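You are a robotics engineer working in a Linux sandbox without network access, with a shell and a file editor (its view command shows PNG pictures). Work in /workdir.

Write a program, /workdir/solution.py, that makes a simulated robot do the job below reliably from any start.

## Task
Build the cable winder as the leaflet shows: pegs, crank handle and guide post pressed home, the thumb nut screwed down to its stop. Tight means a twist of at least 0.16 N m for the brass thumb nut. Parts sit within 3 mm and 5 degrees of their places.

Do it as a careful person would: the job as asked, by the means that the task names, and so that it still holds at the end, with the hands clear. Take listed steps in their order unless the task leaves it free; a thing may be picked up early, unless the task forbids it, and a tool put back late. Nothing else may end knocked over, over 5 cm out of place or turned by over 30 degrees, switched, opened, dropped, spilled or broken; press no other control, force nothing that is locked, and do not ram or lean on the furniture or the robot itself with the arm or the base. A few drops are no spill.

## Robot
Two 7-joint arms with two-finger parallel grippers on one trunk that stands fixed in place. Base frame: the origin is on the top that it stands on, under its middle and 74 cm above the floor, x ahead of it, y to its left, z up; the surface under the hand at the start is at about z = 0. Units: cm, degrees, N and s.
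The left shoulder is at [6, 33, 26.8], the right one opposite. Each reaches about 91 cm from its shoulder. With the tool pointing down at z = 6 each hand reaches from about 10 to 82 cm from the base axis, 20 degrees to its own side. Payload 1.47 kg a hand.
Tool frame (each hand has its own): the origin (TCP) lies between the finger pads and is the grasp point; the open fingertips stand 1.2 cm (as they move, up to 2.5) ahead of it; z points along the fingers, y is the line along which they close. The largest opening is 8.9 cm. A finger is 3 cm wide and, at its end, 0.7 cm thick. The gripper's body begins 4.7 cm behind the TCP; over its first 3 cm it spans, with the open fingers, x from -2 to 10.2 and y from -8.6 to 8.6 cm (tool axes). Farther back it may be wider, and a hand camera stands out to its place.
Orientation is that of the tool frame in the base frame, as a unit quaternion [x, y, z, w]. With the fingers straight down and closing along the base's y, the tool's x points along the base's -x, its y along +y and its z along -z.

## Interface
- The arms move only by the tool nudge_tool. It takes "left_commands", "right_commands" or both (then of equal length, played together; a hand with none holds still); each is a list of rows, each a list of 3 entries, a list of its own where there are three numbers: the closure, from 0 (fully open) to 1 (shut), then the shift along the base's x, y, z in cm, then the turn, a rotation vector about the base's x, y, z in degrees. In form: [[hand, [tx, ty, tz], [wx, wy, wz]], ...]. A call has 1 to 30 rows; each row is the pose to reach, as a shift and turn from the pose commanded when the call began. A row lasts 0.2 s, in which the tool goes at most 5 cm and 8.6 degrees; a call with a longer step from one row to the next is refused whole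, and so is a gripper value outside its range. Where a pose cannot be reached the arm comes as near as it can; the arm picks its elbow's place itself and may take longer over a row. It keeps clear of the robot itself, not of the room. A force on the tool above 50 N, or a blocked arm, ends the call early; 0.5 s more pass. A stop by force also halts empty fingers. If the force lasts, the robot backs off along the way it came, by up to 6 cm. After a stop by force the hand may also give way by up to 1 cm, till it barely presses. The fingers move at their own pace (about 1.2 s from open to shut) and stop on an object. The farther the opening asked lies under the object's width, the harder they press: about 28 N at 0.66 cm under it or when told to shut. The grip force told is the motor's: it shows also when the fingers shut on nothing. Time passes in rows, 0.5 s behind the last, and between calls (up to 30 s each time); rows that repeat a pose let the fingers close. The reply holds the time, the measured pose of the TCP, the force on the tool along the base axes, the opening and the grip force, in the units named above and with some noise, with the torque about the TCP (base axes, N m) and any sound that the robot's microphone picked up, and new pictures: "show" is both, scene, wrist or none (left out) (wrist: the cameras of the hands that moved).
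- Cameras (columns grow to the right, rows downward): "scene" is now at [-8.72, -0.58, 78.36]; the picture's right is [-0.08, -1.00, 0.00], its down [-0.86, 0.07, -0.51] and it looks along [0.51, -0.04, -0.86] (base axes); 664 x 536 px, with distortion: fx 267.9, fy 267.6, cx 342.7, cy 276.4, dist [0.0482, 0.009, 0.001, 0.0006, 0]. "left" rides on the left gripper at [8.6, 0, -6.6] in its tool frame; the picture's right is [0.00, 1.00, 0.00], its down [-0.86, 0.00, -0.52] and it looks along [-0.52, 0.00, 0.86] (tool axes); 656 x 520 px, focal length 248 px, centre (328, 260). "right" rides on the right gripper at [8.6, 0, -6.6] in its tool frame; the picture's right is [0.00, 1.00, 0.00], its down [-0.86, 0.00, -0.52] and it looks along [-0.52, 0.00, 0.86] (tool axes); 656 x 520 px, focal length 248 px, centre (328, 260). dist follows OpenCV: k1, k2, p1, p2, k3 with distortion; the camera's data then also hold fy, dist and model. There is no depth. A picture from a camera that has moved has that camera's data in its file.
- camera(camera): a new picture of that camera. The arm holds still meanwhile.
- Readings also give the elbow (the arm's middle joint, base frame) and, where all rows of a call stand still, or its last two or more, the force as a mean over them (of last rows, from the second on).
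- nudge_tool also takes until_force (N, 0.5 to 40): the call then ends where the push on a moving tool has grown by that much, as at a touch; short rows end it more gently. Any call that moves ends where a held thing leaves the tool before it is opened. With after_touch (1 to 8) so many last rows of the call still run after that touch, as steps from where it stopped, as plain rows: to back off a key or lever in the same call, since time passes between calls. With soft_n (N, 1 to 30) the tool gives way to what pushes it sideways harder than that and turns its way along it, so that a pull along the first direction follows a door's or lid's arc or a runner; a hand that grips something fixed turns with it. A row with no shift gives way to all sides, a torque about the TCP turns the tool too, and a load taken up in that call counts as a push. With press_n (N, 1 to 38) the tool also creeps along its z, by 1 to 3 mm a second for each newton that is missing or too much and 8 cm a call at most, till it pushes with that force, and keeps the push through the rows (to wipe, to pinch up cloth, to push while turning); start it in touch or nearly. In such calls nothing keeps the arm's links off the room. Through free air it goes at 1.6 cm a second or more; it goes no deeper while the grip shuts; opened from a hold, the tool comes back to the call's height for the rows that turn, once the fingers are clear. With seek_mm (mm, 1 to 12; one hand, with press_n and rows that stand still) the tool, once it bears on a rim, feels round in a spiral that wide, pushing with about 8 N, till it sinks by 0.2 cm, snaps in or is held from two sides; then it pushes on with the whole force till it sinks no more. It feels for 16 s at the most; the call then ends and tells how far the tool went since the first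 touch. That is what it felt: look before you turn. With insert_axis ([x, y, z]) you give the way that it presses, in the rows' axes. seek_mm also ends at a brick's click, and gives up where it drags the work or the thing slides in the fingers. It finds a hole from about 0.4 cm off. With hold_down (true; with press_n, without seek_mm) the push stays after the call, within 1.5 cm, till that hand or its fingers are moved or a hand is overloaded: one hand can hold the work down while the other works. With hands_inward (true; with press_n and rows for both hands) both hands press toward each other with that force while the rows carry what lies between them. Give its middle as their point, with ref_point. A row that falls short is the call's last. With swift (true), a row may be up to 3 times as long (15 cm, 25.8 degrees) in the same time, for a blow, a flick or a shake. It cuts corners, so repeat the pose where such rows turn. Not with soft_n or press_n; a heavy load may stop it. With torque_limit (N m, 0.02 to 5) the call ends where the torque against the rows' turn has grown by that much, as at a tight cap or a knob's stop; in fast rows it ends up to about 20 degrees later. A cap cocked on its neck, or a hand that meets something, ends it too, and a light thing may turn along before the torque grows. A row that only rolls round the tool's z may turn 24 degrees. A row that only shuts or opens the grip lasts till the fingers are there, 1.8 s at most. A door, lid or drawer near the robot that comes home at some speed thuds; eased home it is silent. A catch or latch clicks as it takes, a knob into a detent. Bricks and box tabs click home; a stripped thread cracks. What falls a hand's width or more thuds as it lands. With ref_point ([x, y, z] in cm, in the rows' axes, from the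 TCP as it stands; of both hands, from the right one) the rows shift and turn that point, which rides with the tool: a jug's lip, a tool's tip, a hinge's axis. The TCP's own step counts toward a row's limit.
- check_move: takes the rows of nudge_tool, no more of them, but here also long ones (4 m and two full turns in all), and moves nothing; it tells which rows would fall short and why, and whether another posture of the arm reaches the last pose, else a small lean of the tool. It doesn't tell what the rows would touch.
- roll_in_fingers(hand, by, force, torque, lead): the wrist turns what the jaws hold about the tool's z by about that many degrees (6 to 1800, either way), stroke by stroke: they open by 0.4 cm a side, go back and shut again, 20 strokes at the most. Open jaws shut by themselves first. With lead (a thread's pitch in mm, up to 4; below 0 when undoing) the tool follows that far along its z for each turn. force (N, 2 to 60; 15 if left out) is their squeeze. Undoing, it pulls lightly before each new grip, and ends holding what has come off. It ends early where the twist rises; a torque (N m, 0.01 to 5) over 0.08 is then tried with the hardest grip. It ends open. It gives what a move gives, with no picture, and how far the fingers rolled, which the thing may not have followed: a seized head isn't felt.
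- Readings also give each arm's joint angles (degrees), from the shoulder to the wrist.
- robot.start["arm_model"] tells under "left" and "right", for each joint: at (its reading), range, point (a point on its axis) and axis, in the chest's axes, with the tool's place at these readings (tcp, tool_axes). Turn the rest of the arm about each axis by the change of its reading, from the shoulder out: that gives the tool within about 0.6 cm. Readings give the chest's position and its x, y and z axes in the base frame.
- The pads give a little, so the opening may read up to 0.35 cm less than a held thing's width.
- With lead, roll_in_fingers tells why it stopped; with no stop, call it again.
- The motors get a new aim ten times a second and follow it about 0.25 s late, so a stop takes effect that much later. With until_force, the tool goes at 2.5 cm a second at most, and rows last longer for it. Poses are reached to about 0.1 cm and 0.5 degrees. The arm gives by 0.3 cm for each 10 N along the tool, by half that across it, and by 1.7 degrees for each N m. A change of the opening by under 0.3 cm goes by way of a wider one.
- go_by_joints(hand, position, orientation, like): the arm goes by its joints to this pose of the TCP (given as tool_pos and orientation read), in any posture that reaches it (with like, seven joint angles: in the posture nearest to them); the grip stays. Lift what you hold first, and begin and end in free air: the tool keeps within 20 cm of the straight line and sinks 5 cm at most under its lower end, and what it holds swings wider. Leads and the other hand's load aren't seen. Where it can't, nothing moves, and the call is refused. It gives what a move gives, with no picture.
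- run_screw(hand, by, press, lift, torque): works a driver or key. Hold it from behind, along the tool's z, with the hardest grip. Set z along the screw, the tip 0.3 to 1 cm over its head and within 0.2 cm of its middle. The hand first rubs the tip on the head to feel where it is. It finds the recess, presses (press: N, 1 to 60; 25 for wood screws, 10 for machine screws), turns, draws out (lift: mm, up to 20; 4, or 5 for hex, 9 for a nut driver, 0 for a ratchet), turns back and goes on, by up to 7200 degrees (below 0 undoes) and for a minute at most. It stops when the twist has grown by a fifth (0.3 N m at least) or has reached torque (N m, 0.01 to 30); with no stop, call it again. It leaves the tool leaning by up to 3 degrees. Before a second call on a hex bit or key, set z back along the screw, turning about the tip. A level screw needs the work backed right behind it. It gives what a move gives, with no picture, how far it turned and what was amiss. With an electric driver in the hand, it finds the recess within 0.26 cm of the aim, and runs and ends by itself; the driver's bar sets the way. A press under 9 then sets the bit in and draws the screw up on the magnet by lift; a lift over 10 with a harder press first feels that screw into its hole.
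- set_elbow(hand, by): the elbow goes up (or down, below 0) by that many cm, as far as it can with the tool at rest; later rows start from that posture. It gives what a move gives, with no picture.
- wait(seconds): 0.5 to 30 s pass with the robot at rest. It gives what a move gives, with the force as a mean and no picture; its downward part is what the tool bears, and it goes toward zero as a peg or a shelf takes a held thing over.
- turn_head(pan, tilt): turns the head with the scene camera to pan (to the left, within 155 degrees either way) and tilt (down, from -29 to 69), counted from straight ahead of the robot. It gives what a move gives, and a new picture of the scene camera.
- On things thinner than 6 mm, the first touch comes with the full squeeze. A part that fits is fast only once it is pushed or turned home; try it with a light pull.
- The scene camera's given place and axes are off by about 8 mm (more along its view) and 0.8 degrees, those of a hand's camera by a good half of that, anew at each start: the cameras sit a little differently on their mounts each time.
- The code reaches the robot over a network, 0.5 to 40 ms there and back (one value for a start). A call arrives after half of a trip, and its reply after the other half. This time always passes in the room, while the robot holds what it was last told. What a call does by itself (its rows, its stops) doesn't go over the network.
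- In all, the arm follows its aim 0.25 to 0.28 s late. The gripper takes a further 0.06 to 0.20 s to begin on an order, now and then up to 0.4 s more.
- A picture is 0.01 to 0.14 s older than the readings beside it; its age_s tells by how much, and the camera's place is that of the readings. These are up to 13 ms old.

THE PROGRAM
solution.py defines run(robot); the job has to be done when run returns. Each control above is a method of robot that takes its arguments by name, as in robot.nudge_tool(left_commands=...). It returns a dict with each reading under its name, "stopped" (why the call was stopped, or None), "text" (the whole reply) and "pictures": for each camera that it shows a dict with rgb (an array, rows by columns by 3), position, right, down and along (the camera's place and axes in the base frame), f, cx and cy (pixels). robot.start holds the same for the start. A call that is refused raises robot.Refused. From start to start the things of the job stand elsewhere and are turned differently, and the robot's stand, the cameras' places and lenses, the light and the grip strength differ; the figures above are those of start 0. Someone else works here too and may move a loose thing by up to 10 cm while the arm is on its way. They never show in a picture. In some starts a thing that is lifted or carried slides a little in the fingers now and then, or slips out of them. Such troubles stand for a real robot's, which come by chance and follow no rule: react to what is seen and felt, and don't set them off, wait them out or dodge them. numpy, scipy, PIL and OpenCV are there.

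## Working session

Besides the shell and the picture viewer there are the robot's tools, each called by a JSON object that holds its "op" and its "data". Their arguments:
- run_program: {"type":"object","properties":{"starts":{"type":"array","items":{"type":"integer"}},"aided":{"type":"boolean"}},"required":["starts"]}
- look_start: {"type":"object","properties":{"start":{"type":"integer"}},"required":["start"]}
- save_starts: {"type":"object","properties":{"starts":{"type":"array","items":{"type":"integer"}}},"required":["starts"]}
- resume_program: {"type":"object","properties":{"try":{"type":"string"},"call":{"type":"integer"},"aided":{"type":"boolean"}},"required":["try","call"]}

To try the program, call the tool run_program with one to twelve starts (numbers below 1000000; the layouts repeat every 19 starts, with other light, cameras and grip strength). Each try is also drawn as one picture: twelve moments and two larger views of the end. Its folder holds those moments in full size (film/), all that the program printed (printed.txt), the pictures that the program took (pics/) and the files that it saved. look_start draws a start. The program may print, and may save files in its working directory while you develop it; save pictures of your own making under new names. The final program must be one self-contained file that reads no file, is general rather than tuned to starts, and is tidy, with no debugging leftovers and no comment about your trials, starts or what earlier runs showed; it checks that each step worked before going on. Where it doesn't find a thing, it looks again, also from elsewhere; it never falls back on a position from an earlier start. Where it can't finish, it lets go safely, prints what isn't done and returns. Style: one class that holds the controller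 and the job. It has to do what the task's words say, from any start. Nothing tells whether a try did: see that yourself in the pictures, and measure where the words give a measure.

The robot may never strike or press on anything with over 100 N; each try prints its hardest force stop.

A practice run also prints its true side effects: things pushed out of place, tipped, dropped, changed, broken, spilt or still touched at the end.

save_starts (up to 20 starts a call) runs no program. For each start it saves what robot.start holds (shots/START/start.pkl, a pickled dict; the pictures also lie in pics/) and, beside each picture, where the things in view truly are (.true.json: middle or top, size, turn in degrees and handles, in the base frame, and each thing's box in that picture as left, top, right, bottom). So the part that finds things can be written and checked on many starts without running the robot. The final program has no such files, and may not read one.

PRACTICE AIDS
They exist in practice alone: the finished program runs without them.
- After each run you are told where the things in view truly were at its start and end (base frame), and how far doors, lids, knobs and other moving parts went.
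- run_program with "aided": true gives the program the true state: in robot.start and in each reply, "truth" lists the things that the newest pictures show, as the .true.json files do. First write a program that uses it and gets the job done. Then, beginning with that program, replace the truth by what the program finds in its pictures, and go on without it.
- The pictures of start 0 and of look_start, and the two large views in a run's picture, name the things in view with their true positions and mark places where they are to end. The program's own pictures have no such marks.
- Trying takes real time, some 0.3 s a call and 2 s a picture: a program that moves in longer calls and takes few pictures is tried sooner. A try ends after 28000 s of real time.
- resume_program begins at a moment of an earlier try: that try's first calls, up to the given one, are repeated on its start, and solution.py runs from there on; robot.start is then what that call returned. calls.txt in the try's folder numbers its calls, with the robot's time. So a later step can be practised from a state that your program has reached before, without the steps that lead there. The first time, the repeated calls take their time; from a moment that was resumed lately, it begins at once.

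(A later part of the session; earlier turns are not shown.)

```bash
cd /workdir; cat src/p1_vision.py
```

```text
"""Build the cable winder: ring, blue disc, four pegs, yellow disc, nut, handle, post.

Lengths are in cm, angles in degrees and forces in N.  Every part is found by fitting its
outline to the hand cameras' pictures, and the same fit calibrates those cameras.
"""
from collections import namedtuple
from functools import cache
from itertools import product
from types import SimpleNamespace as Record

import cv2
import numpy as np
from scipy.ndimage import distance_transform_edt
from scipy.spatial.transform import Rotation

# ---------------------------------------------------------------------------- the parts

# Turned outlines as (radius, height), from the underside round to the top.
PROFILE = {
    "peg": [(0, 0), (.37, 0), (.37, 1.0), (.7, 1.0), (.7, 4.26), (.39, 4.26), (.39, 4.86), (.16, 5.28), (0, 5.28)],
    "handle": [(0, 0), (.34, 0), (.34, .97), (.59, .97), (.59, 2.55), (.79, 3.15), (.79, 4.96), (.43, 5.3), (0, 5.3)],
    "post": [(0, 0), (.36, 0), (.36, 1.13), (.69, 1.13), (.69, 4.2), (.89, 4.4), (.89, 4.55), (.45, 5.2), (.45, 5.5),
             (.89, 6.0), (.89, 6.91), (.71, 7.1), (0, 7.1)],
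    "ring": [(.42, 0), (1.38, 0), (1.38, 1.18), (.42, 1.18)],
    "nut": [(.43, 0), (.8, 0), (.8, .35), (1.46, .35), (1.46, 1.41), (.43, 1.41)],
    "blue": [(.43, 0), (4.59, 0), (4.59, 1.19), (1.1, 1.19), (1.1, 3.2), (.43, 3.2)],
    "yellow": [(.43, 0), (4.6, 0), (4.6, 1.01), (1.1, 1.01), (1.1, 2.45), (.43, 2.45)],
    "foot": [(0, 1.62), (.39, 1.62), (.39, 11.35), (.2, 11.6), (0, 11.6)],
}
# Plates as (lowest x, highest x, half width, height, corner radius); the foot's origin is its axle.
PLATE = {"foot": (-5.35, 10.27, 4.81, 1.62, .8), "block": (-6.8, 6.8, 5.0, 1.8, .05)}
# Holes as (x, y, height of the mouth, radius).
PEG_HOLES = [(3, 0), (0, 3), (-3, 0), (0, -3)]
HOLES = {
    "blue": [(x, y, 1.11, .42) for x, y in PEG_HOLES],
    "yellow": [(x, y, .97, .45) for x, y in PEG_HOLES] + [(2.44, -2.44, .97, .38)],
    "foot": [(8.5, 0, 1.54, .43)],
    "block": [(x, y, 1.8, .45) for x in (-4.4, 0, 4.4) for y in (-2.6, 2.6)],
}
LENGTH = {kind: profile[-1][1] for kind, profile in PROFILE.items()}
RADIUS = {kind: max(profile)[0] for kind, profile in PROFILE.items()}
FACE = {"foot": 1.62, "block": 1.8, "blue": 1.19, "yellow": 1.01}
DISCS = ("blue", "yellow")
PINS = ("post", "handle", "peg")
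SMALL = ("ring", "nut", *PINS)
LEAN = {"peg": 0, "handle": 0, "post": 3.3}  # how far a lying pin's head lifts its axis

# The leaflet's steps: where each part's underside ends, and the height at which it meets its axle or hole.
Seat = namedtuple("Seat", "kind x y z entry")
SEATS = [Seat("ring", 0, 0, 1.8, 11.6), Seat("blue", 0, 0, 3.0, 11.6),
         *[Seat("peg", x, y, 3.2, 4.19) for x, y in PEG_HOLES],
         Seat("yellow", 0, 0, 7.6, 11.6), Seat("nut", 0, 0, 10.2, 11.6),
         Seat("handle", 2.44, -2.44, 7.65, 8.61), Seat("post", 8.5, 0, .55, 1.62)]

UP = np.array([0., 0., 1.])
SIDE = {"right": -1, "left": 1}
SHOULDER = {"left": np.array([6, 33, 26.8]), "right": np.array([6, -33, 26.8])}
CAMERA = np.array([8.64, 0, -6.6])


# ---------------------------------------------------------------------------- geometry

def turn(vector):
    """The rotation matrix of a rotation vector in degrees."""
    return Rotation.from_rotvec(np.asarray(vector, float), degrees=True).as_matrix()


def turn_between(start, end):
    """The rotation vector, in base axes and degrees, that takes one attitude to another."""
    return Rotation.from_matrix(end @ start.T).as_rotvec(degrees=True)


def unit(vector):
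    return vector / np.maximum(np.linalg.norm(vector, axis=-1, keepdims=True), 1e-9)


def bearing(vector):
    return np.degrees(np.arctan2(vector[1], vector[0]))


def wrap(angle, period=360):
    return (angle + period / 2) % period - period / 2


def body(kind, pos, rot=None):
    return Record(kind=kind, pos=np.array(pos, float), rot=np.eye(3) if rot is None else rot)


def lying(kind, yaw=0):
    """The attitude of a pin on its side, with its top toward a bearing."""
    return turn(yaw * UP) @ turn([0, 90 - LEAN[kind], 0])


def centre(thing):
    if thing.kind in PLATE:
        return thing.pos + thing.rot[:, 0] * sum(PLATE[thing.kind][:2]) / 2
    return thing.pos + thing.rot[:, 2] * LENGTH[thing.kind] / 2


def spun(thing, angle):
    """A body turned about the vertical through its middle."""
    return body(thing.kind, centre(thing) + turn(angle * UP) @ (thing.pos - centre(thing)), turn(angle * UP) @ thing.rot)


def shifted(thing, change):
    """A body moved by x, y and z and turned about the vertical."""
    return body(thing.kind, thing.pos + change[:3], turn(change[3] * UP) @ thing.rot)


def inside(thing, points):
    """Which points lie within a body."""
    x, y, z = np.moveaxis((points - thing.pos) @ thing.rot, -1, 0)
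    within = np.zeros(x.shape, bool)
    if thing.kind in PROFILE:
        radii, heights = np.array(PROFILE[thing.kind][1:-1]).T
        limit = np.interp(z, heights + 1e-6 * np.arange(len(heights)), radii, 0, 0)
        within |= (np.hypot(x, y) < limit) & (np.hypot(x, y) >= PROFILE[thing.kind][0][0])
    if thing.kind in PLATE:
        low, high, half, top, corner = PLATE[thing.kind]
        along = np.maximum(np.abs(x - (low + high) / 2) - (high - low) / 2 + corner, 0)
        within |= (np.hypot(along, np.maximum(np.abs(y) - half + corner, 0)) < corner) & (z > 0) & (z < top)
    return within


def circle(x, y, z, radius, count):
    """Points on a level circle, their tangents and their outward directions."""
    angle = (np.arange(count) + .5) * 2 * np.pi / count
    outward = np.stack([np.cos(angle), np.sin(angle), 0 * angle], 1)
    return np.array([x, y, z]) + radius * outward, np.cross(UP, outward), outward


def turned_edges(profile, eye):
    """The outline and the sharp rims of a turned shape, as (points, tangents, outward) triples."""
    corners = np.array(profile, float)
    steps = np.diff(corners, axis=0)
    normals = unit(np.stack([steps[:, 1], -steps[:, 0]], 1))
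    reach, toward = np.hypot(eye[0], eye[1]), np.arctan2(eye[1], eye[0])
    edges = []
    for (radius, z), step, (out, up) in zip(corners, steps, normals):
        cosine = (radius - up * (eye[2] - z) / out) / max(reach, 1e-6) if out > .3 else 2
        if abs(cosine) < .97:
            count = max(1, round(np.hypot(*step) / .2))
            for angle in toward + np.arccos(cosine) * np.array([-1, 1]):
                plane = np.array([[np.cos(angle), np.sin(angle), 0], UP])
                points = ([radius, z] + np.outer((np.arange(count) + .5) / count, step)) @ plane
                edges.append((points, np.tile(unit(step) @ plane, (count, 1)), np.tile([out, up] @ plane, (count, 1))))
    for (radius, z), below, above in zip(corners[1:], normals, normals[1:]):
        if below[0] * above[1] - below[1] * above[0] > .05:
            points, tangents, outward = circle(0, 0, z, radius, int(12 + 20 * radius))
            faces = [n[0] * outward + n[1] * UP for n in (below, above)]
            front = [np.sum(face * (eye - points), 1) > 0 for face in faces]
            keep = (front[0] | front[1]) if below @ above < .3 else (front[0] ^ front[1])
            edges.append((points[keep], tangents[keep], unit(faces[0] + faces[1])[keep]))
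    bore, top = corners[-1]
    if bore > 0 and eye[2] > top:
        edges.append(circle(0, 0, top, bore, 16)[:2] + (np.tile(UP, (16, 1)),))
    return edges


def plate_edges(plate):
    low, high, half, top, corner = plate
    ends = np.array([[low, -half, top], [high, -half, top], [high, half, top], [low, half, top]])
    edges = []
    for start, end in zip(ends, np.roll(ends, -1, 0)):
        along = unit(end - start)
        points = start + np.outer(np.arange(corner + .2, np.linalg.norm(end - start) - corner, .4), along)
        edges.append((points, np.tile(along, (len(points), 1)), np.tile(unit(np.cross(along, UP) + UP), (len(points), 1))))
    return edges


def model_edges(kind, eye):
    """The edges that a part shows to an eye, all in the part's own frame."""
    edges = turned_edges(PROFILE[kind], eye) if kind in PROFILE else []
    if kind in PLATE:
        edges += plate_edges(PLATE[kind])
    for x, y, z, radius in HOLES.get(kind, []):
        edges.append(circle(x, y, z, radius, 16)[:2] + (np.tile(5 * UP, (16, 1)),))
    return [np.concatenate(column) for column in zip(*edges)]


# ---------------------------------------------------------------------------- the gripper

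def fingertip(opening):
    """How far the fingertips stand ahead of the TCP."""
    return float(np.interp(opening, [0, 1.3, 2.2, 3.6, 5, 6.2, 7.5, 8.9], [2.48, 2.56, 2.56, 2.5, 2.34, 2.12, 1.78, 1.28]))


def gripper_boxes(opening):
    """Fingers, links, housing, wrist and camera as (low corner, high corner) in the tool frame."""
    tip, half = fingertip(opening), opening / 2
    side = [((-1.5, half, tip - 2.2), (1.5, half + .75, tip)),
            ((-1.55, half, tip - 3.8), (1.55, half + 1.3, tip - 2.2)),
            ((-1.7, min(half, 2.5), -4.7), (1.7, half + 2.9, tip - 3.8)),
            ((-1.7, half + 1, -9), (1.7, 5.8 + .6 * half, -3))]
    mirrored = [((lo[0], -hi[1], lo[2]), (hi[0], -lo[1], hi[2])) for lo, hi in side]
    return np.array(side + mirrored + [((-2, -5, -9), (2, 5, -4.7)), ((-3.8, -5.5, -28), (3.6, 5.5, -6.2)),
                                       ((-5.7, -2.5, -28), (4.5, 2.5, -7)), ((3.6, -2.2, -11), (10.3, 2.2, -6))])


def attitude(heading, tilt=0):
    """The tool pointing down with its camera toward a heading; a tilt above 0 raises the camera."""
    return turn([0, 0, heading]) @ turn([0, -tilt, 0]) @ np.diag([1., -1., -1.])


def heading_of(rot):
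    return bearing(rot[:, 1]) + 90


def polar(hand, pose):
    """A pose as radius and bearing from the shoulder, height, and the camera's swing away from that bearing."""
    offset = pose[0] - SHOULDER[hand]
    return np.array([np.hypot(*offset[:2]), bearing(offset), pose[0][2], wrap(heading_of(pose[1]) - bearing(offset))])


def arc(hand, start, end):
    """Poses that lead round the shoulder to an end pose, so that the wrist never winds through its stop."""
    first, last = polar(hand, start), polar(hand, end)
    leans = [turn([0, 0, -heading_of(rot)]) @ rot for _, rot in (start, end)]
    count = int(1 + np.max(np.abs(last - first) / [60, 30, 60, 60]))
    poses = []
    for share in np.arange(1, count) / count:
        radius, angle, height, swing = first + share * (last - first)
        x, y, _ = SHOULDER[hand] + turn([0, 0, angle])[:, 0] * radius
        rot = turn([0, 0, angle + swing]) @ turn(share * turn_between(*leans)) @ leans[0]
        poses.append((np.array([min(x, max(start[0][0], end[0][0], 36)), y, height]), rot))
    return poses + [end]


def subdivide(poses, length, angle):
    """The poses after the first, with others between them so that no step is longer than given."""
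    steps = []
    for (start, start_rot), (end, end_rot) in zip(poses, poses[1:]):
        twist = turn_between(start_rot, end_rot)
        count = int(1 + max(np.linalg.norm(end - start) / length, np.linalg.norm(twist) / angle))
        steps += [(start + share * (end - start), turn(share * twist) @ start_rot)
                  for share in np.arange(1, count + 1) / count]
    return steps


# ---------------------------------------------------------------------------- pictures

def pixels(view, local):
    """The pixels of points given in a camera's own axes."""
    flat = local[..., :2] / np.maximum(local[..., 2:], .5)
    if view.dist is not None:
        square = np.sum(flat ** 2, -1, keepdims=True)
        flat = flat * (1 + view.dist[0] * square + view.dist[1] * square ** 2)
    return flat * view.focal + view.centre


def project(view, points):
    return pixels(view, (points - view.eye) @ view.axes)


def on_level(view, spots, height):
    """Where the rays through some pixels meet a level plane."""
    matrix = np.array([[view.focal[0], 0, view.centre[0]], [0, view.focal[1], view.centre[1]], [0, 0, 1]])
    flat = cv2.undistortPoints(np.array(spots, float).reshape(-1, 1, 2), matrix, view.dist)[:, 0]
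    rays = np.column_stack([flat, np.ones(len(flat))]) @ view.axes.T
    return view.eye + rays * (height - view.eye[2]) / np.minimum(rays[:, 2:], -1e-3)


def sample(image, spots):
    """An image's values at fractional pixels."""
    flat = spots.reshape(-1, 2).astype(np.float32)
    padded = np.pad(flat, ((0, -len(flat) % 1024 + 1024), (0, 0))).reshape(-1, 1024, 2)
    values = cv2.remap(image, padded, None, cv2.INTER_LINEAR, borderMode=cv2.BORDER_REPLICATE)
    return values.reshape(-1, *image.shape[2:])[:len(flat)].reshape(spots.shape[:-1] + image.shape[2:])


def hidden(points, eye, blockers):
    """Which points some bodies hide from an eye."""
    steps = np.concatenate([np.arange(.08, 2, .12), np.arange(2, 14, .3)])
    path = points[:, None] + unit(eye - points)[:, None] * steps[:, None]
    return np.any([inside(thing, path).any(1) for thing in blockers], 0)


def in_sight(view, points, blockers=()):
    """Which points are in a picture, hidden neither by its own gripper nor by the given bodies."""
    spots = project(view, points)
    seen = ((points - view.eye) @ view.axes[:, 2] > 2) & np.all((spots > 4) & (spots < view.size - 5), 1)
    if view.hand:
        eye = (view.eye - view.tool_pos) @ view.tool_rot
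        rays = (points - view.eye) @ view.tool_rot + 1e-9
        hits = (view.boxes[:, :, None] - eye) / rays
        enter, leave = hits.min(1).max(-1), hits.max(1).min(-1)
        seen &= ~np.any((enter < leave) & (enter < 1) & (leave > 0), 0)
    return seen & ~hidden(points, view.eye, blockers) if blockers else seen


def visible_edges(view, thing, others=()):
    """A body's edge points in its own frame, with their pixels and their normals in the picture."""
    points, tangents, outward = model_edges(thing.kind, (view.eye - thing.pos) @ thing.rot)
    world = thing.pos + points @ thing.rot.T
    seen = in_sight(view, world + .04 * outward @ thing.rot.T, [thing, *others])
    spots = project(view, world[seen])
    along = unit(project(view, world[seen] + .01 * tangents[seen] @ thing.rot.T) - spots)
    return points[seen], spots, along[:, ::-1] * [1, -1]


def match_edges(view, spots, normals, reach):
    """For each model point, the offset along its normal to the likeliest edge, and its contrast."""
    offsets = np.arange(-reach - 1.5, reach + 1.51, .5)
    lines = spots[:, None] + normals[:, None] * offsets[:, None]
    colours = sum(sample(view.image, lines + side * normals[:, None, ::-1] * [1, -1]) for side in (-1, 0, 1)) / 3
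    change = np.linalg.norm(colours[:, 2:] - colours[:, :-2], axis=-1)
    contrast = change / (np.linalg.norm(colours[:, 1:-1], axis=-1) + 40)
    middle, offsets = change[:, 1:-1], offsets[2:-2]
    peaks = (middle >= change[:, :-2]) & (middle >= change[:, 2:])
    merit = peaks * np.sqrt(contrast[:, 1:-1]) * np.exp(-.5 * (offsets / reach) ** 2)
    best, rows = merit.argmax(1), np.arange(len(spots))
    before, peak, after = (change[rows, best + i] for i in range(3))
    shift = np.clip(.5 * (before - after) / np.minimum(before - 2 * peak + after, -1e-6), -.5, .5)
    return offsets[best] + .5 * shift, contrast[rows, best + 1] * peaks[rows, best]


def fit(scene, spread, reaches, others=lambda x: []):
    """Fit parameters so that model edges lie on the pictures' edges.

    scene(x) lists (view, body) pairs and others(x) the bodies that may hide them; spread is how far each
    parameter is expected to be from 0, and reaches how many pixels away an edge is sought in each round.
    The result holds x, its standard errors, and for each pair the share of edge points found.
    """
    spread = np.array(spread, float)
    x = np.zeros(len(spread))
    for reach in reaches:
        targets = []
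        for view, thing in scene(x):
            points, spots, normals = visible_edges(view, thing, others(x))
            offsets, contrast = match_edges(view, spots, normals, reach)
            targets.append((points, normals, np.sum(spots * normals, 1) + offsets, contrast))

        def misses(x):
            return np.concatenate([np.sum(project(view, thing.pos + points @ thing.rot.T) * normals, 1) - aim
                                   for (view, thing), (points, normals, aim, _) in zip(scene(x), targets)])

        contrast = np.concatenate([target[3] for target in targets])
        miss = misses(x)
        slopes = np.stack([(misses(x + 1e-3 * axis) - miss) / 1e-3 for axis in np.eye(len(x))], 1)
        step = np.zeros(len(x))
        for width in np.geomspace(reach, max(.35, reach / 6), 6):
            weights = np.clip(contrast / .04, 0, 1) ** 2 / (1 + ((miss + slopes @ step) / width) ** 2) ** 2
            normal = slopes.T @ (slopes * weights[:, None]) + np.diag(spread ** -2)
            step = -np.linalg.solve(normal, slopes.T @ (weights * miss) + x / spread ** 2)
        x = x + step
    found = (np.abs(miss + slopes @ step) < .8) * np.clip(contrast / .02 - .5, 0, 1)
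    shares = np.split(found, np.cumsum([len(target[0]) for target in targets])[:-1])
    return Record(x=x, error=np.sqrt(np.diag(np.linalg.inv(normal))), counts=np.array([len(s) for s in shares]),
                  shares=np.array([s.sum() / max(len(s), 1) for s in shares]), share=found.sum() / max(len(found), 1))


def mounted(view, correction):
    """A hand camera's view with a correction (shift and turn, in the tool's axes) of its mount."""
    return Record(**{**vars(view), "eye": view.tool_pos + view.tool_rot @ (CAMERA + correction[:3]),
                     "axes": turn(view.tool_rot @ correction[3:]) @ view.given_axes})


def make_view(reply, name):
    picture = reply["pictures"][name]
    axes = np.array([picture["right"], picture["down"], picture["along"]], float).T
    view = Record(hand=None, rgb=picture["rgb"], eye=np.array(picture["position"], float), axes=axes, given_axes=axes,
                  image=cv2.GaussianBlur(picture["rgb"].astype(np.float32), (0, 0), .6),
                  focal=np.array([picture["f"], picture.get("fy", picture["f"])], float),
                  centre=np.array([picture["cx"], picture["cy"]], float) - .5,
                  size=np.array(picture["rgb"].shape[1::-1]),
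                  dist=np.array(picture["dist"], float) if "dist" in picture else None)
    if name != "scene":
        view.hand, view.boxes = name, gripper_boxes(reply[name + "_grip_width"] + .16)[:-1]
        view.tool_pos = np.array(reply[name + "_tool_pos"], float)
        view.tool_rot = Rotation.from_quat(reply[name + "_orientation"]).as_matrix()
    return view
```

```bash
cd /workdir; cat src/p2_find.py; cat build.py; cat src/trace.txt; cat src/e22.txt; cat sumr.sh; cat ed.py
```

```text
from p1_vision import *


# ---------------------------------------------------------------------------- finding things

# Colours against the table's, as the mean and spread of log brightness, log red/green and log green/blue.
TONE = {
    "table": ((0, 0, 0), (.3, .05, .06)),
    "foot": ((-.32, -.34, .03), (.45, .15, .12)),
    "block": ((-.06, .21, .32), (.4, .08, .13)),
    "blue": ((-.53, -.45, -.59), (.5, .28, .25)),
    "yellow": ((-.2, .15, 1.4), (.5, .1, .5)),
    "ring": ((-.31, .56, .76), (.5, .16, .45)),
    "nut": ((-.5, .23, 1.0), (.6, .12, .45)),
    "peg": ((.05, 0, 0), (.4, .09, .1)),
    "handle": ((-.95, 1.15, .17), (.6, .4, .35)),
    "post": ((-1.41, 0, .05), (.5, .18, .22)),
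}
CELL = .5
AREA = np.stack(np.meshgrid(np.arange(-6, 72, CELL), np.arange(-68, 58, CELL), 0., indexing="ij"), -1)[:, :, 0]


def prepared(view):
    """A view with its colours taken against the table's, and with the strength and direction of its edges."""
    table = AREA[20:104:3, 20:-20:3].reshape(-1, 3)
    table = table[in_sight(view, table)]
    white = np.median(sample(view.image, project(view, table)), 0) if len(table) else view.image.mean((0, 1))
    logs = np.log(view.image / white + .03).astype(np.float32)
    view.tone = np.dstack([logs.mean(2), logs[..., 0] - logs[..., 1], logs[..., 1] - logs[..., 2]])
    soft = cv2.GaussianBlur(np.log(view.image + 25), (0, 0), .6)
    across, down = (cv2.Sobel(soft, -1, *order, scale=1 / 8) for order in ((1, 0), (0, 1)))
    products = np.dstack([np.mean(a * b, 2) for a, b in ((across, across), (across, down), (down, down))])
    view.tensor = cv2.GaussianBlur(products, (0, 0), 1)
    view.busy = cv2.GaussianBlur(np.minimum(np.sqrt(products[..., 0] + products[..., 2]) / .02, 1) ** 2, (0, 0), 4)
    view.table_seen = in_sight(view, AREA.reshape(-1, 3) + UP).reshape(AREA.shape[:2])
    return view


def likeness(view, kind, points):
    """How well the colours at some points suit a kind of thing, from 0 to 1."""
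    mean, spread = TONE[kind]
    return np.exp(-.5 * np.sum(((sample(view.tone, project(view, points)) - mean) / spread) ** 2, -1))


def edginess(view, points, tangents):
    """How clearly edges run through some points along the given directions, from -1 to 1."""
    spots = project(view, points)
    x, y = np.moveaxis(unit(project(view, points + .01 * tangents) - spots), -1, 0)
    xx, xy, yy = np.moveaxis(sample(view.tensor, spots), -1, 0)
    along = xx * x * x + 2 * xy * x * y + yy * y * y
    return (xx + yy - 2 * along) / (xx + yy + .008 ** 2)


def from_above(views, measure):
    """A measure over the table's cells, as the mean of the views that show them, the nearer counting more."""
    weights = [view.table_seen * (30 / np.linalg.norm(AREA - view.eye, axis=-1)) ** 2 for view in views]
    return sum(weight * measure(view) for weight, view in zip(weights, views)) / (sum(weights) + .05)


def flat_scores(views, kind, height=0):
    """How well a plate or a disc suits each cell of the table, for each of its turns."""
    likely = from_above(views, lambda view: likeness(view, kind, AREA + (height + FACE[kind]) * UP))
    patch = AREA[:57, :57] - AREA[28, 28] + .5 * UP
    scores = []
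    for yaw in range(0, 360 if kind in PLATE else 1, 5):
        shape = inside(body(kind, [0, 0, 0], turn([0, 0, yaw])), patch).astype(np.float32)
        border = cv2.dilate(shape, np.ones((5, 5))) - shape
        scores.append(cv2.filter2D(likely, -1, shape / shape.sum() - border / border.sum()))
    return np.array(scores)


def rough_flat(views, kind, riders=()):
    """The rough place of a plate or a disc on the table, helped by the discs that ride on it; or None."""
    scores = flat_scores(views, kind) + sum(flat_scores(views, rider.kind, rider.z) for rider in riders)
    yaw, *cell = np.unravel_index(scores.argmax(), scores.shape)
    return body(kind, AREA[tuple(cell)], turn(5 * yaw * UP)) if scores.max() > .15 else None


def turned_to_holes(views, thing):
    """A plate or a disc, turned the way in which the pictures show its holes best."""
    ways = [spun(thing, angle) for angle in range(0, 360, 180 if thing.kind in PLATE else 2)]
    points, tangents, _ = map(np.concatenate, zip(*[circle(*hole, 12) for hole in HOLES[thing.kind]]))
    points = np.concatenate([way.pos + points @ way.rot.T for way in ways])
    tangents = np.concatenate([tangents @ way.rot.T for way in ways])
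    scores = sum(edginess(view, points, tangents) * in_sight(view, points) / np.sum((thing.pos - view.eye) ** 2) for view in views)
    return ways[scores.reshape(len(ways), -1).sum(1).argmax()]


def fit_mounts(views, things):
    """Corrections of the hand cameras' mounts, and the flat things' true places, from all views together."""
    def scene(x):
        corrected = [mounted(view, x[:6] if view.hand == "left" else x[6:12]) for view in views]
        return list(product(corrected, placed(x)))

    def placed(x):
        return [shifted(thing, np.insert(change, 2, 0)) for thing, change in zip(things, x[12:].reshape(-1, 3))]

    result = fit(scene, 2 * [.4, .4, .6, .5, .5, .5] + len(things) * [.5, .5, 4], (8, 5, 3, 2, 1.5, 1.5))
    return {"left": result.x[:6], "right": result.x[6:12]}, placed(result.x)


def refined(views, thing, others=(), play=.3, reaches=(4, 3, 2, 1.5)):
    """A body at rest, slid and turned on its support till it suits the pictures; it carries the fit's share."""
    spin = 1e-3 if thing.kind in SMALL and thing.rot[2, 2] > .9 else 4
    result = fit(lambda x: list(product(views, [shifted(thing, x)])), [play, play, 1e-3, spin], reaches, lambda x: others)
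    return Record(**vars(shifted(thing, result.x)), share=result.share, count=result.counts.sum())


def footprint(thing):
    """The table's cells under a plate or a disc."""
    return inside(thing, AREA + (thing.pos[2] + .5) * UP)


def around(things, margin):
    """The table's cells within a margin of some things."""
    cells = np.zeros(AREA.shape[:2], bool)
    for thing in things:
        cells[tuple(cell_of(surface(thing)).T)] = True
    return distance_transform_edt(~cells) * CELL <= margin


def cell_of(points):
    return np.clip(np.round((points - AREA[0, 0])[..., :2] / CELL).astype(int), 0, np.array(AREA.shape[:2]) - 1)


def surface(thing):
    """Points that cover a body closely."""
    points = []
    if thing.kind in PROFILE:
        corners = np.array(PROFILE[thing.kind], float)
        for start, end in zip(corners, corners[1:]):
            for radius, z in np.linspace(start, end, int(2 + np.linalg.norm(end - start) / .5)):
                points.append(circle(0, 0, z, radius, int(6 + 12 * radius))[0])
    if thing.kind in PLATE:
        low, high, half, top, _ = PLATE[thing.kind]
        points.append(list(product(np.linspace(low, high, 33), np.linspace(-half, half, 22), [top])))
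    return thing.pos + np.concatenate(points) @ thing.rot.T


def clutter_heights(views, known):
    """A guess at the height of all that is neither table nor a known thing: the wider, the taller."""
    coloured = (from_above(views, lambda view: likeness(view, "table", AREA) ** .5) < .2) & ~around(known, .8)
    plain = from_above(views, lambda view: (likeness(view, "table", AREA) > .05) * (sample(view.busy, project(view, AREA)) < .4))
    wide = cv2.GaussianBlur(np.maximum(plain, around(known, 2)), (0, 0), 2 / CELL) < .45
    backdrop = cv2.morphologyEx(np.uint8(wide & (AREA[..., 0] > 40)), cv2.MORPH_OPEN, np.ones((5, 31)))
    wide |= np.maximum.accumulate(backdrop) > 0
    return np.maximum(3 * coloured, wide * (1 + 1.4 * CELL * distance_transform_edt(wide)))


def colour_match(view, kind, middles):
    """How well the colours round some points suit a small part."""
    reach = .6 * RADIUS[kind] if kind not in PINS else .3
    return likeness(view, kind, middles + circle(0, 0, 0, reach, 4)[0][:, None]).mean(0)


@cache
def outlines(kind):
    """A sample of a small part's edge points and tangents, for each 10 degrees between its axis and the eye."""
    samples = []
    for angle in range(5, 180, 10):
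        eye = 30 * turn([0, angle, 0])[:, 2] + UP * LENGTH[kind] / 2
        points, tangents, outward = model_edges(kind, eye)
        seen = np.flatnonzero(~hidden(points + .04 * outward, eye, [body(kind, [0, 0, 0])]))
        chosen = seen[np.linspace(0, len(seen) - 1, 32).astype(int)]
        samples.append((points[chosen] - UP * LENGTH[kind] / 2, tangents[chosen]))
    return np.array(samples)


def outline_scores(views, kind, middles, axis):
    """How well a small part's outline and colour suit the pictures, at many places."""
    total, weights = np.zeros(len(middles)), np.full(len(middles), .7)
    for view in views:
        seen = in_sight(view, middles)
        rays = view.eye - middles[seen]
        side = unit(np.cross(axis, rays))
        frames = np.stack([np.cross(side, axis), side, 0 * side + axis], 1)
        outline = outlines(kind)[(np.degrees(np.arccos(unit(rays) @ axis)) // 10).astype(int)]
        edges = edginess(view, middles[seen, None] + outline[:, 0] @ frames, outline[:, 1] @ frames).mean(1)
        weight = (30 / np.linalg.norm(rays, axis=1)) ** 2
        total[seen] += weight * np.maximum(edges, 0) * np.sqrt(colour_match(view, kind, middles[seen]))
        weights[seen] += weight
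    return total / weights


def candidates(views, kind, cells, level, fallen):
    """Likely places of a small part that stands or lies at a level over some cells, the best first."""
    height = level + (RADIUS[kind] if fallen else LENGTH[kind] / 2)
    middles = AREA + height * UP
    promise = cells * from_above(views, lambda view: likeness(view, kind, middles) * sample(view.busy, project(view, middles)))
    cells = promise > np.sort(promise, None)[-300 if kind != "peg" else -1500 if fallen else -15000]
    cells = cv2.resize(cv2.dilate(np.uint8(cells), None), None, fx=2, fy=2, interpolation=cv2.INTER_NEAREST) > 0
    middles = middles[0, 0] + (np.argwhere(cells) - .5) @ np.eye(2, 3) * CELL / 2
    rots = [lying(kind, yaw) for yaw in range(0, 360, 15)] if fallen else [np.eye(3)]
    scores = np.array([outline_scores(views, kind, middles, rot[:, 2]) for rot in rots])
    best = np.zeros(cells.shape)
    best[cells] = scores.max(0)
    peaks = ((best == cv2.dilate(best, np.ones((5, 5)))) * (best - cv2.GaussianBlur(best, (0, 0), 4)))[cells]
    for index in np.argsort(-peaks)[:14 if kind == "peg" else 4]:
        if peaks[index] > .03:
            rot = rots[scores[:, index].argmax()]
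            for rot in (rot, turn(180 * UP) @ rot)[:1 + fallen]:
                yield body(kind, middles[index] - rot[:, 2] * LENGTH[kind] / 2, rot)


def is_there(views, part, others):
    """Whether a fitted small part has enough of its edges, the right colour, and room among the other things."""
    middle = centre(part)[None]
    colours = [colour_match(view, part.kind, middle)[0] for view in views if in_sight(view, middle)[0]]
    clash = any(inside(other, middle)[0] or (other.kind != "block" and inside(other, surface(part)).mean() > .2)
                or (other.kind in SMALL and np.linalg.norm(centre(other) - middle) < 1.2) for other in others)
    return part.share > .6 and part.count > 60 and max(colours, default=0) > .35 and not clash


def find_small(views, wanted, known):
    """The wanted small parts, standing or lying on the table or on a flat thing, or standing in the block's holes."""
    flats = [thing for thing in known if thing.kind in FACE]
    tops = [(footprint(flat), flat.pos[2] + FACE[flat.kind]) for flat in flats]
    holes = [(footprint(flat), .85) for flat in flats if flat.kind == "block"]
    table = [((clutter_heights(views, known) < 7) & ~np.any([cells for cells, _ in tops], 0), 0)]
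    found, missing = [], list(wanted)
    for supports, fallen in ((table + holes, False), (table, True), (tops, False), (tops, True)):
        for (cells, level), kind in product(supports, PINS if fallen else SMALL):
            if kind in missing:
                fitted = [refined(views, guess, known + found) for guess in candidates(views, kind, cells, level, fallen)]
                for part in sorted(fitted, key=lambda part: -part.share):
                    if kind in missing and is_there(views, part, known + found):
                        found.append(part)
                        missing.remove(kind)
    return found


def find_flat(views, kind, known):
    """The block or a loose disc, in a list that is empty if it isn't seen."""
    rough = rough_flat(views, kind)
    if rough is None:
        return []
    flat = refined(views, turned_to_holes(views, refined(views, rough, known, .5, (6, 4, 2))), known)
    return [flat] if flat.share > .5 else []
import sys,re
text='\n'.join(re.sub(r'^from p\d\w* import \*\n\n','',open(f'/workdir/src/{n}.py').read(),flags=re.M) for n in ('p1_vision','p2_find','p3_plan','p4_job'))
if sys.argv[1:]!=['final']:
    text+='\n\n'+open('/workdir/src/trace.txt').read()
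    for extra in sys.argv[1:]: text+='\n'+open(extra).read()
open('/workdir/solution.py','w').write(text)
compile(text,'solution.py','exec')
print(len(text.split('\n')),'lines')
# ---- development tracing
import pickle as _pk, time as _tm, traceback as _tb
np.set_printoptions(precision=2, suppress=True, linewidth=200)
class _Rec:
    def __init__(s, robot, save=True):
        s._r=robot; s.start=robot.start; s.Refused=robot.Refused; s.n=0
        s._f=open('log.pkl','wb') if save else None; s._dump('start',{},robot.start)
    def _dump(s,name,k,r):
        if s._f:
            r=dict(r)
            if r.get('pictures'): r['pictures']={h:{**p,'rgb':cv2.imencode('.png',p['rgb'])[1]} for h,p in r['pictures'].items()}
            _pk.dump((name,k,r),s._f); s._f.flush()
    def __getattr__(s,name):
        f=getattr(s._r,name)
        def g(**k):
            s.n+=1
            try: r=f(**k)
            except s.Refused as e:
                s._dump('refused',k,{'text':str(e)}); print(s.n,'REFUSED',name,e); raise
            s._dump(name,k,r)
            if name=='check_move':
                if 'every row' not in r['text']: print('  ',s.n,'check',list(k)[0][:5],r['text'][:110].replace('\n',' '))
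                return r
            if name=='camera': return r
            h=k.get('hand') or ('left' if 'left_commands' in k else 'right')
            o={a:b for a,b in k.items() if 'commands' not in a and a not in('hand','insert_axis')}
            print('  ',s.n,'t%.0f'%r['clock'],name[:5],h[0],len(k.get(h+'_commands',[])),r[h+'_tool_pos'],'F',r[h+'_wrist_force'],'w',r[h+'_grip_width'],r[h+'_grip_force'],'e%.0f'%r[h+'_elbow'][2],*[f'{a}={b}' for a,b in o.items()],(r['stopped'] or '')[:70],r.get('heard') or '')
            return r
        return g
_fits=[]
_fit=fit
def fit(*a,**k):
    r=_fit(*a,**k); _fits.append(r); del _fits[:-40]; return r
def _tip(h): return h.rot[:,2]
def _trace(name,before=None,after=None):
    f=getattr(CableWinder,name)
    def g(s,*a,**k):
        if before: print(name.upper(),before(s,*a))
        del _fits[:]
        try: r=f(s,*a,**k)
        except RuntimeError:
            if after: print('  *',name,'failed',['%.2f/%d'%(x.share,x.counts.sum()) for x in _fits[-14:]])
            raise
        if after: print('  *',name,after(s,r,*a),['%.2f/%d'%(x.share,x.counts.sum()) for x in _fits[-1:]])
        return r
    setattr(CableWinder,name,g)
def _way(s,w): return '%s %s at %s tilt %.0f swing %.0f cost %.1f'%(w.hand,w.hold.kind,w.place.pos,np.degrees(np.arcsin(w.pose[1][2,0])),polar(w.hand,w.pose)[3],w.cost)
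_trace('pick',_way); _trace('mount',_way)
for _n in ('survey','draw_out','set_down','recover','tighten','finish'):
    if hasattr(CableWinder,_n): _trace(_n,lambda s,*a:'')
_NAMES={'ring':'ring','blue':'blue disc','yellow':'yellow disc','peg':'winding peg','nut':'thumb nut','handle':'crank handle','post':'guide post'}
def _true(s):
    part=s.in_hand()[0]; c=centre(part); T=[t for t in s.reply.get('truth') or [] if _NAMES[part.kind] in t['name']]
    if not T: return ''
    t=min(T,key=lambda t:np.linalg.norm(t['centre']-c)); pos,rot=s.pose(s.hand)
    return 'TRUE %s tilt %s/%.0f err %s'%((t['centre']-pos)@rot,t['tilt'],np.degrees(np.arccos(part.rot[2,2])),(c-t['centre'])@rot)
_trace('track_hold',after=lambda s,r,*a:'%s %s %s first %.2f best %.2f %s'%(s.hold.kind,s.hold.pos,s.hold.rot[:,2],_fits[0].share,max(f.share for f in _fits),_true(s)))
_trace('track_part',after=lambda s,r,v,p:'%s %s'%(p.pos,['%.2f'%x.share for x in _fits]))
_trace('track_winder',after=lambda s,r,*a:'%s %.1f spool %s %.1f'%(s.foot.pos[:2],bearing(s.foot.rot[:,0]),s.spool.pos[:2]-s.foot.pos[:2],bearing(s.spool.rot[:,0])))
_trace('is_seated',after=lambda s,r,v,seat:(seat.kind,bool(r),_fits[-1].x if _fits else None))
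_trace('complete',after=lambda s,r,*a:'%s %.1f spool %.1f'%(s.foot.pos[:2],bearing(s.foot.rot[:,0]),bearing(s.spool.rot[:,0])))
_trace('take_stock',after=lambda s,r,*a:'missing %s; '%s.missing()+' '.join('%s%s'%(t.kind,t.pos) for t in s.loose))
_run=run
def run(robot):
    t0=_tm.process_time(); rec=_Rec(robot)
    try: _run(rec)
    except Exception: print('CRASH',_tb.format_exc())
    print('cpu %.0f'%(_tm.process_time()-t0)); print(' '*1700)
def _run(robot):
    import re
    j=CableWinder(robot); raw=robot._r
    j.park('left'); j.park('right')
    def minr(hand,base,b,z,tilt,off,op):
        j.closure[hand]=1-op/8.9
        u=turn(b*UP)[:,0]; rot=attitude(b+off,tilt); p=lambda r:(SHOULDER[base]*[1,1,0]+r*u+z*UP,rot)
        w=j.way(hand,p(19))+[p(19),p(6)]
        t=raw.check_move(**j.rows(hand,w))['text']
        m=re.search(r'short: row ([\d, ]+).*?: the arm (.*?); short by (\S+)',t)
        if not m: return '  ok '
        if int(m[1].split(',')[0])<len(w): return '  -- '
        return '%4.1f%s'%(6+float(m[3]),m[2][-1])
    B=(-90,-60,-40,-20,0,20,38,55,70,90)
    print('bearings',B)
    for op in (3.2,):
      for z in (3.5,5.3,7,9,11):
        for tilt,off in ((-18,0),(-35,0),(-50,0),(-65,0),(-50,45),(-50,-45),(-50,90),(-50,-90),(65,90),(65,-90),(65,135),(65,-135)):
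            print('op',op,'z',z,'tilt %4d off %4d'%(tilt,off),' '.join(minr('right','right',b,z,tilt,off,op) for b in B))
    for op in (0,2,6): print('op',op,' '.join(minr('right','right',b,5.3,-35,0,op) for b in B))
#!/bin/bash
# short account of tries: sumr.sh RUN
for d in $(ls -d /workdir/runs/$1_start* | sort -t t -k3 -n); do echo "== $(basename $d) $(tail -1 $d/calls.txt)"; grep "^Trouble\|^Not done\|^The cable\|CRASH\|Error\|^SET_DOWN\|REFUSED\|^cpu" $d/printed.txt | cut -c1-200 | uniq -c; echo "   seeks $(grep -c seek_mm $d/printed.txt), aligns $(grep -c '\* track_winder' $d/printed.txt)"; done
def sub(path,old,new):
    s=open(path).read(); assert s.count(old)==1,(path,old[:60],s.count(old)); open(path,'w').write(s.replace(old,new))
def between(path,a,b,new):
    s=open(path).read(); assert s.count(a)==1,(a,s.count(a)); i=s.index(a); j=s.index(b,i); open(path,'w').write(s[:i]+new+s[j:])
P1,P2,P3,P4=['/workdir/src/%s.py'%n for n in ('p1_vision','p2_find','p3_plan','p4_job')]
```

```bash
cd /workdir; cp -r src src_021; ls runs | tail -30; grep -n "DRAW_OUT" -A22 runs/021_start5/printed.txt | cut -c1-220 | head -60; cat t22.py; cat t17.py
```

```text
018_start17
018_start2
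018_start3
018_start5
019_start0
019_start1
019_start10
019_start11
019_start12
019_start17
019_start4
019_start5
019_start6
019_start7
019_start8
019_start9
020_start5
021_start13
021_start14
021_start15
021_start16
021_start17
021_start18
021_start21
021_start22
021_start24
021_start34
021_start36
021_start5
022_start16
33:DRAW_OUT 
34-   37 t89 nudge l 20 [29.82, 56.04, 30.13] F [-0.8, 0.1, -0.3] w 0.48 0.1 e45  
35-   38 t91 nudge l 1 [29.92, 55.95, 29.97] F [-0.6, -0.4, -0.3] w 0.48 0.0 e45  
36-   40 t94 nudge r 9 [23.59, -36.42, 17.6] F [-0.1, 0.1, 0.7] w 2.57 0.1 e50  
37-   41 t94 nudge r 1 [23.61, -36.44, 17.62] F [0.3, 0.3, -0.1] w 2.57 0.1 e50 show=wrist  
38-  * track_winder [ 23.23 -36.07] 179.6 spool [0. 0.] 179.7 ['0.84/243']
39-   42 t96 nudge r 2 [23.48, -36.39, 15.79] F [1.0, -0.5, -0.1] w 2.57 0.0 e50 until_force=6  
40-   43 t99 nudge r 5 [23.46, -36.42, 9.04] F [0.8, -0.3, 0.8] w 2.57 0.0 e53 until_force=6  
41-   44 t100 nudge r 1 [23.34, -36.36, 8.29] F [0.1, 0.0, -0.9] w 2.57 0.1 e53 until_force=6  
42-   45 t101 nudge r 3 [23.42, -36.34, 8.31] F [1.7, 2.6, -1.0] w 0.81 28.3 e53  
43-   46 t103 nudge r 15 [23.67, -36.45, 8.24] F [6.7, -1.3, -1.3] w 0.81 28.4 e54 until_force=20 stopped in row 5 (right hand): the force on the tool changed by as muc 
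44-   47 t105 nudge r 3 [23.67, -36.45, 8.24] F [0.2, 0.3, -1.1] w 2.56 0.0 e54  
45-   48 t107 nudge r 7 [23.53, -36.33, 17.7] F [0.3, -0.5, 0.6] w 2.56 0.1 e50  
46-SURVEY 
47-   50 t111 nudge r 20 [24.34, -42.97, 21.18] F [0.1, 1.1, 0.0] w 0.53 0.1 e45  
48-   51 t114 nudge r 10 [24.07, -46.16, 23.05] F [-0.7, 0.5, 0.1] w 0.53 0.1 e48  
49-   52 t115 nudge r 1 [24.06, -46.15, 23.04] F [0.1, -0.2, -0.7] w 0.53 0.0 e48 show=wrist  
50-   54 t117 nudge r 10 [38.17, -36.05, 23.06] F [-0.5, 0.0, 0.0] w 0.53 0.1 e53  
51-   55 t118 nudge r 1 [38.15, -36.05, 23.04] F [-1.1, -0.5, -1.4] w 0.53 0.1 e53 show=wrist  
52-   57 t122 nudge r 18 [40.03, -54.34, 22.96] F [-0.7, -0.1, 0.4] w 0.53 0.0 e56  
53-   58 t123 nudge r 1 [40.01, -54.33, 22.96] F [-0.4, -0.6, 0.0] w 0.53 0.1 e56 show=wrist  
54-   60 t127 nudge r 20 [27.99, -62.35, 22.95] F [0.3, 0.1, -0.2] w 0.53 0.0 e56  
55-   61 t128 nudge r 1 [28.0, -62.33, 22.93] F [-0.7, 0.2, 0.6] w 0.53 0.1 e56 show=wrist  
import sys,pickle; sys.path.insert(0,'src')
from p4_job import *
np.set_printoptions(precision=1,suppress=True)
class R:
    Refused=KeyError; start={}
def tilt(h): return np.degrees(np.arctan2(h.rot[0,2],-h.rot[2,2]))
def show(j,tag):
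    j.spool=j.foot; j.done=SEATS[:-1]; hole=j.goal(SEATS[-1]).pos
    allw=sorted([(w.cost+h.cost,w.hand,round(tilt(h)),w.spin) for h in holds_for(body('post',[0,0,0])) for w in j.mountings(h,SEATS[-1:])])
    print(tag,j.foot.pos[:2],round(bearing(j.foot.rot[:,0])),'hole',hole[:2],'r %.1f'%min(np.linalg.norm((hole-p)[:2]) for p in SHOULDER.values()),'ways',len(allw),[('%.1f'%a[0],*a[1:]) for a in allw[:3]])
for s in range(19):
    j=CableWinder(R); j.foot,j.loose,j.clutter,pt=pickle.load(open(f'v/kit{s}.pkl','rb')); j.reply={'head pan, tilt':pt}
    j.loose=[t for t in j.loose if t.kind=='block']
    show(j,s)
    if s==5:
        for d in (1,1,1,1): j.foot.pos[0]+=d; show(j,'   +')
import sys,time,pickle; sys.path.insert(0,'/workdir/src')
from p4_job import *
class R:
    Refused=KeyError; start={}
class J(CableWinder):
    def can_reach(s,h,p,hold=None): return True
def tilt(h): return np.degrees(np.arctan2(h.rot[0,2],-h.rot[2,2]))
for s in map(int,sys.argv[1:]):
    j=J(R); j.foot,j.loose,j.clutter,pt=pickle.load(open(f'v/kit{s}.pkl','rb')); j.spool=j.foot; j.reply={'head pan, tilt':pt}
    print('== start',s,'foot',j.foot.pos.round(1),round(bearing(j.foot.rot[:,0])))
    while len(j.done)<10:
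        seats=j.next_seats(); t0=time.time()
        try: pick=j.choose_pick(seats)
        except RuntimeError as e:
            print('   FAIL',e); j.loose.remove([p for p in j.loose if p.kind==seats[0].kind][0]) if 0 else None
            j.done.append(seats[0]); continue
        part=pick.place; j.loose=[p for p in j.loose if p is not part]; j.parked={other_hand(pick.hand)}
        line='%-6s at %5.1f %5.1f %-5s tilt %3.0f swing %4.0f cost %4.1f hc %.1f'%(part.kind,*part.pos[:2],pick.hand,tilt(pick.hold),polar(pick.hand,pick.pose)[3],pick.cost,pick.hold.cost)
        ways=[w for w in j.mountings(pick.hold,seats) if w.hand==pick.hand] if part.rot[2,2]>.5 else []
        ways=sorted(ways,key=lambda w:w.cost+turning_cost(pick,w))
        if ways and ways[0].cost+turning_cost(pick,ways[0])<np.inf:
            w=ways[0]; line+=' -> swing %4.0f cost %4.1f spin %d'%(polar(w.hand,w.pose)[3],w.cost,w.spin-pick.spin); j.done.append(w.seat)
        else:
            allw=[(w.cost+h.cost,w,h) for h in holds_for(body(part.kind,[0,0,0])) for w in j.mountings(h,seats)]
            if allw:
                c,w,h=min(allw,key=lambda a:a[0]); line+=' -> RELAY%s; best mount %s tilt %.0f cost %.1f'%(' (lying)' if part.rot[2,2]<.5 else '',w.hand,tilt(h),c); j.done.append(w.seat)
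            else: line+=' -> NO MOUNT'; j.done.append(seats[0])
        print('  ',line,'%.1fs'%(time.time()-t0))
```

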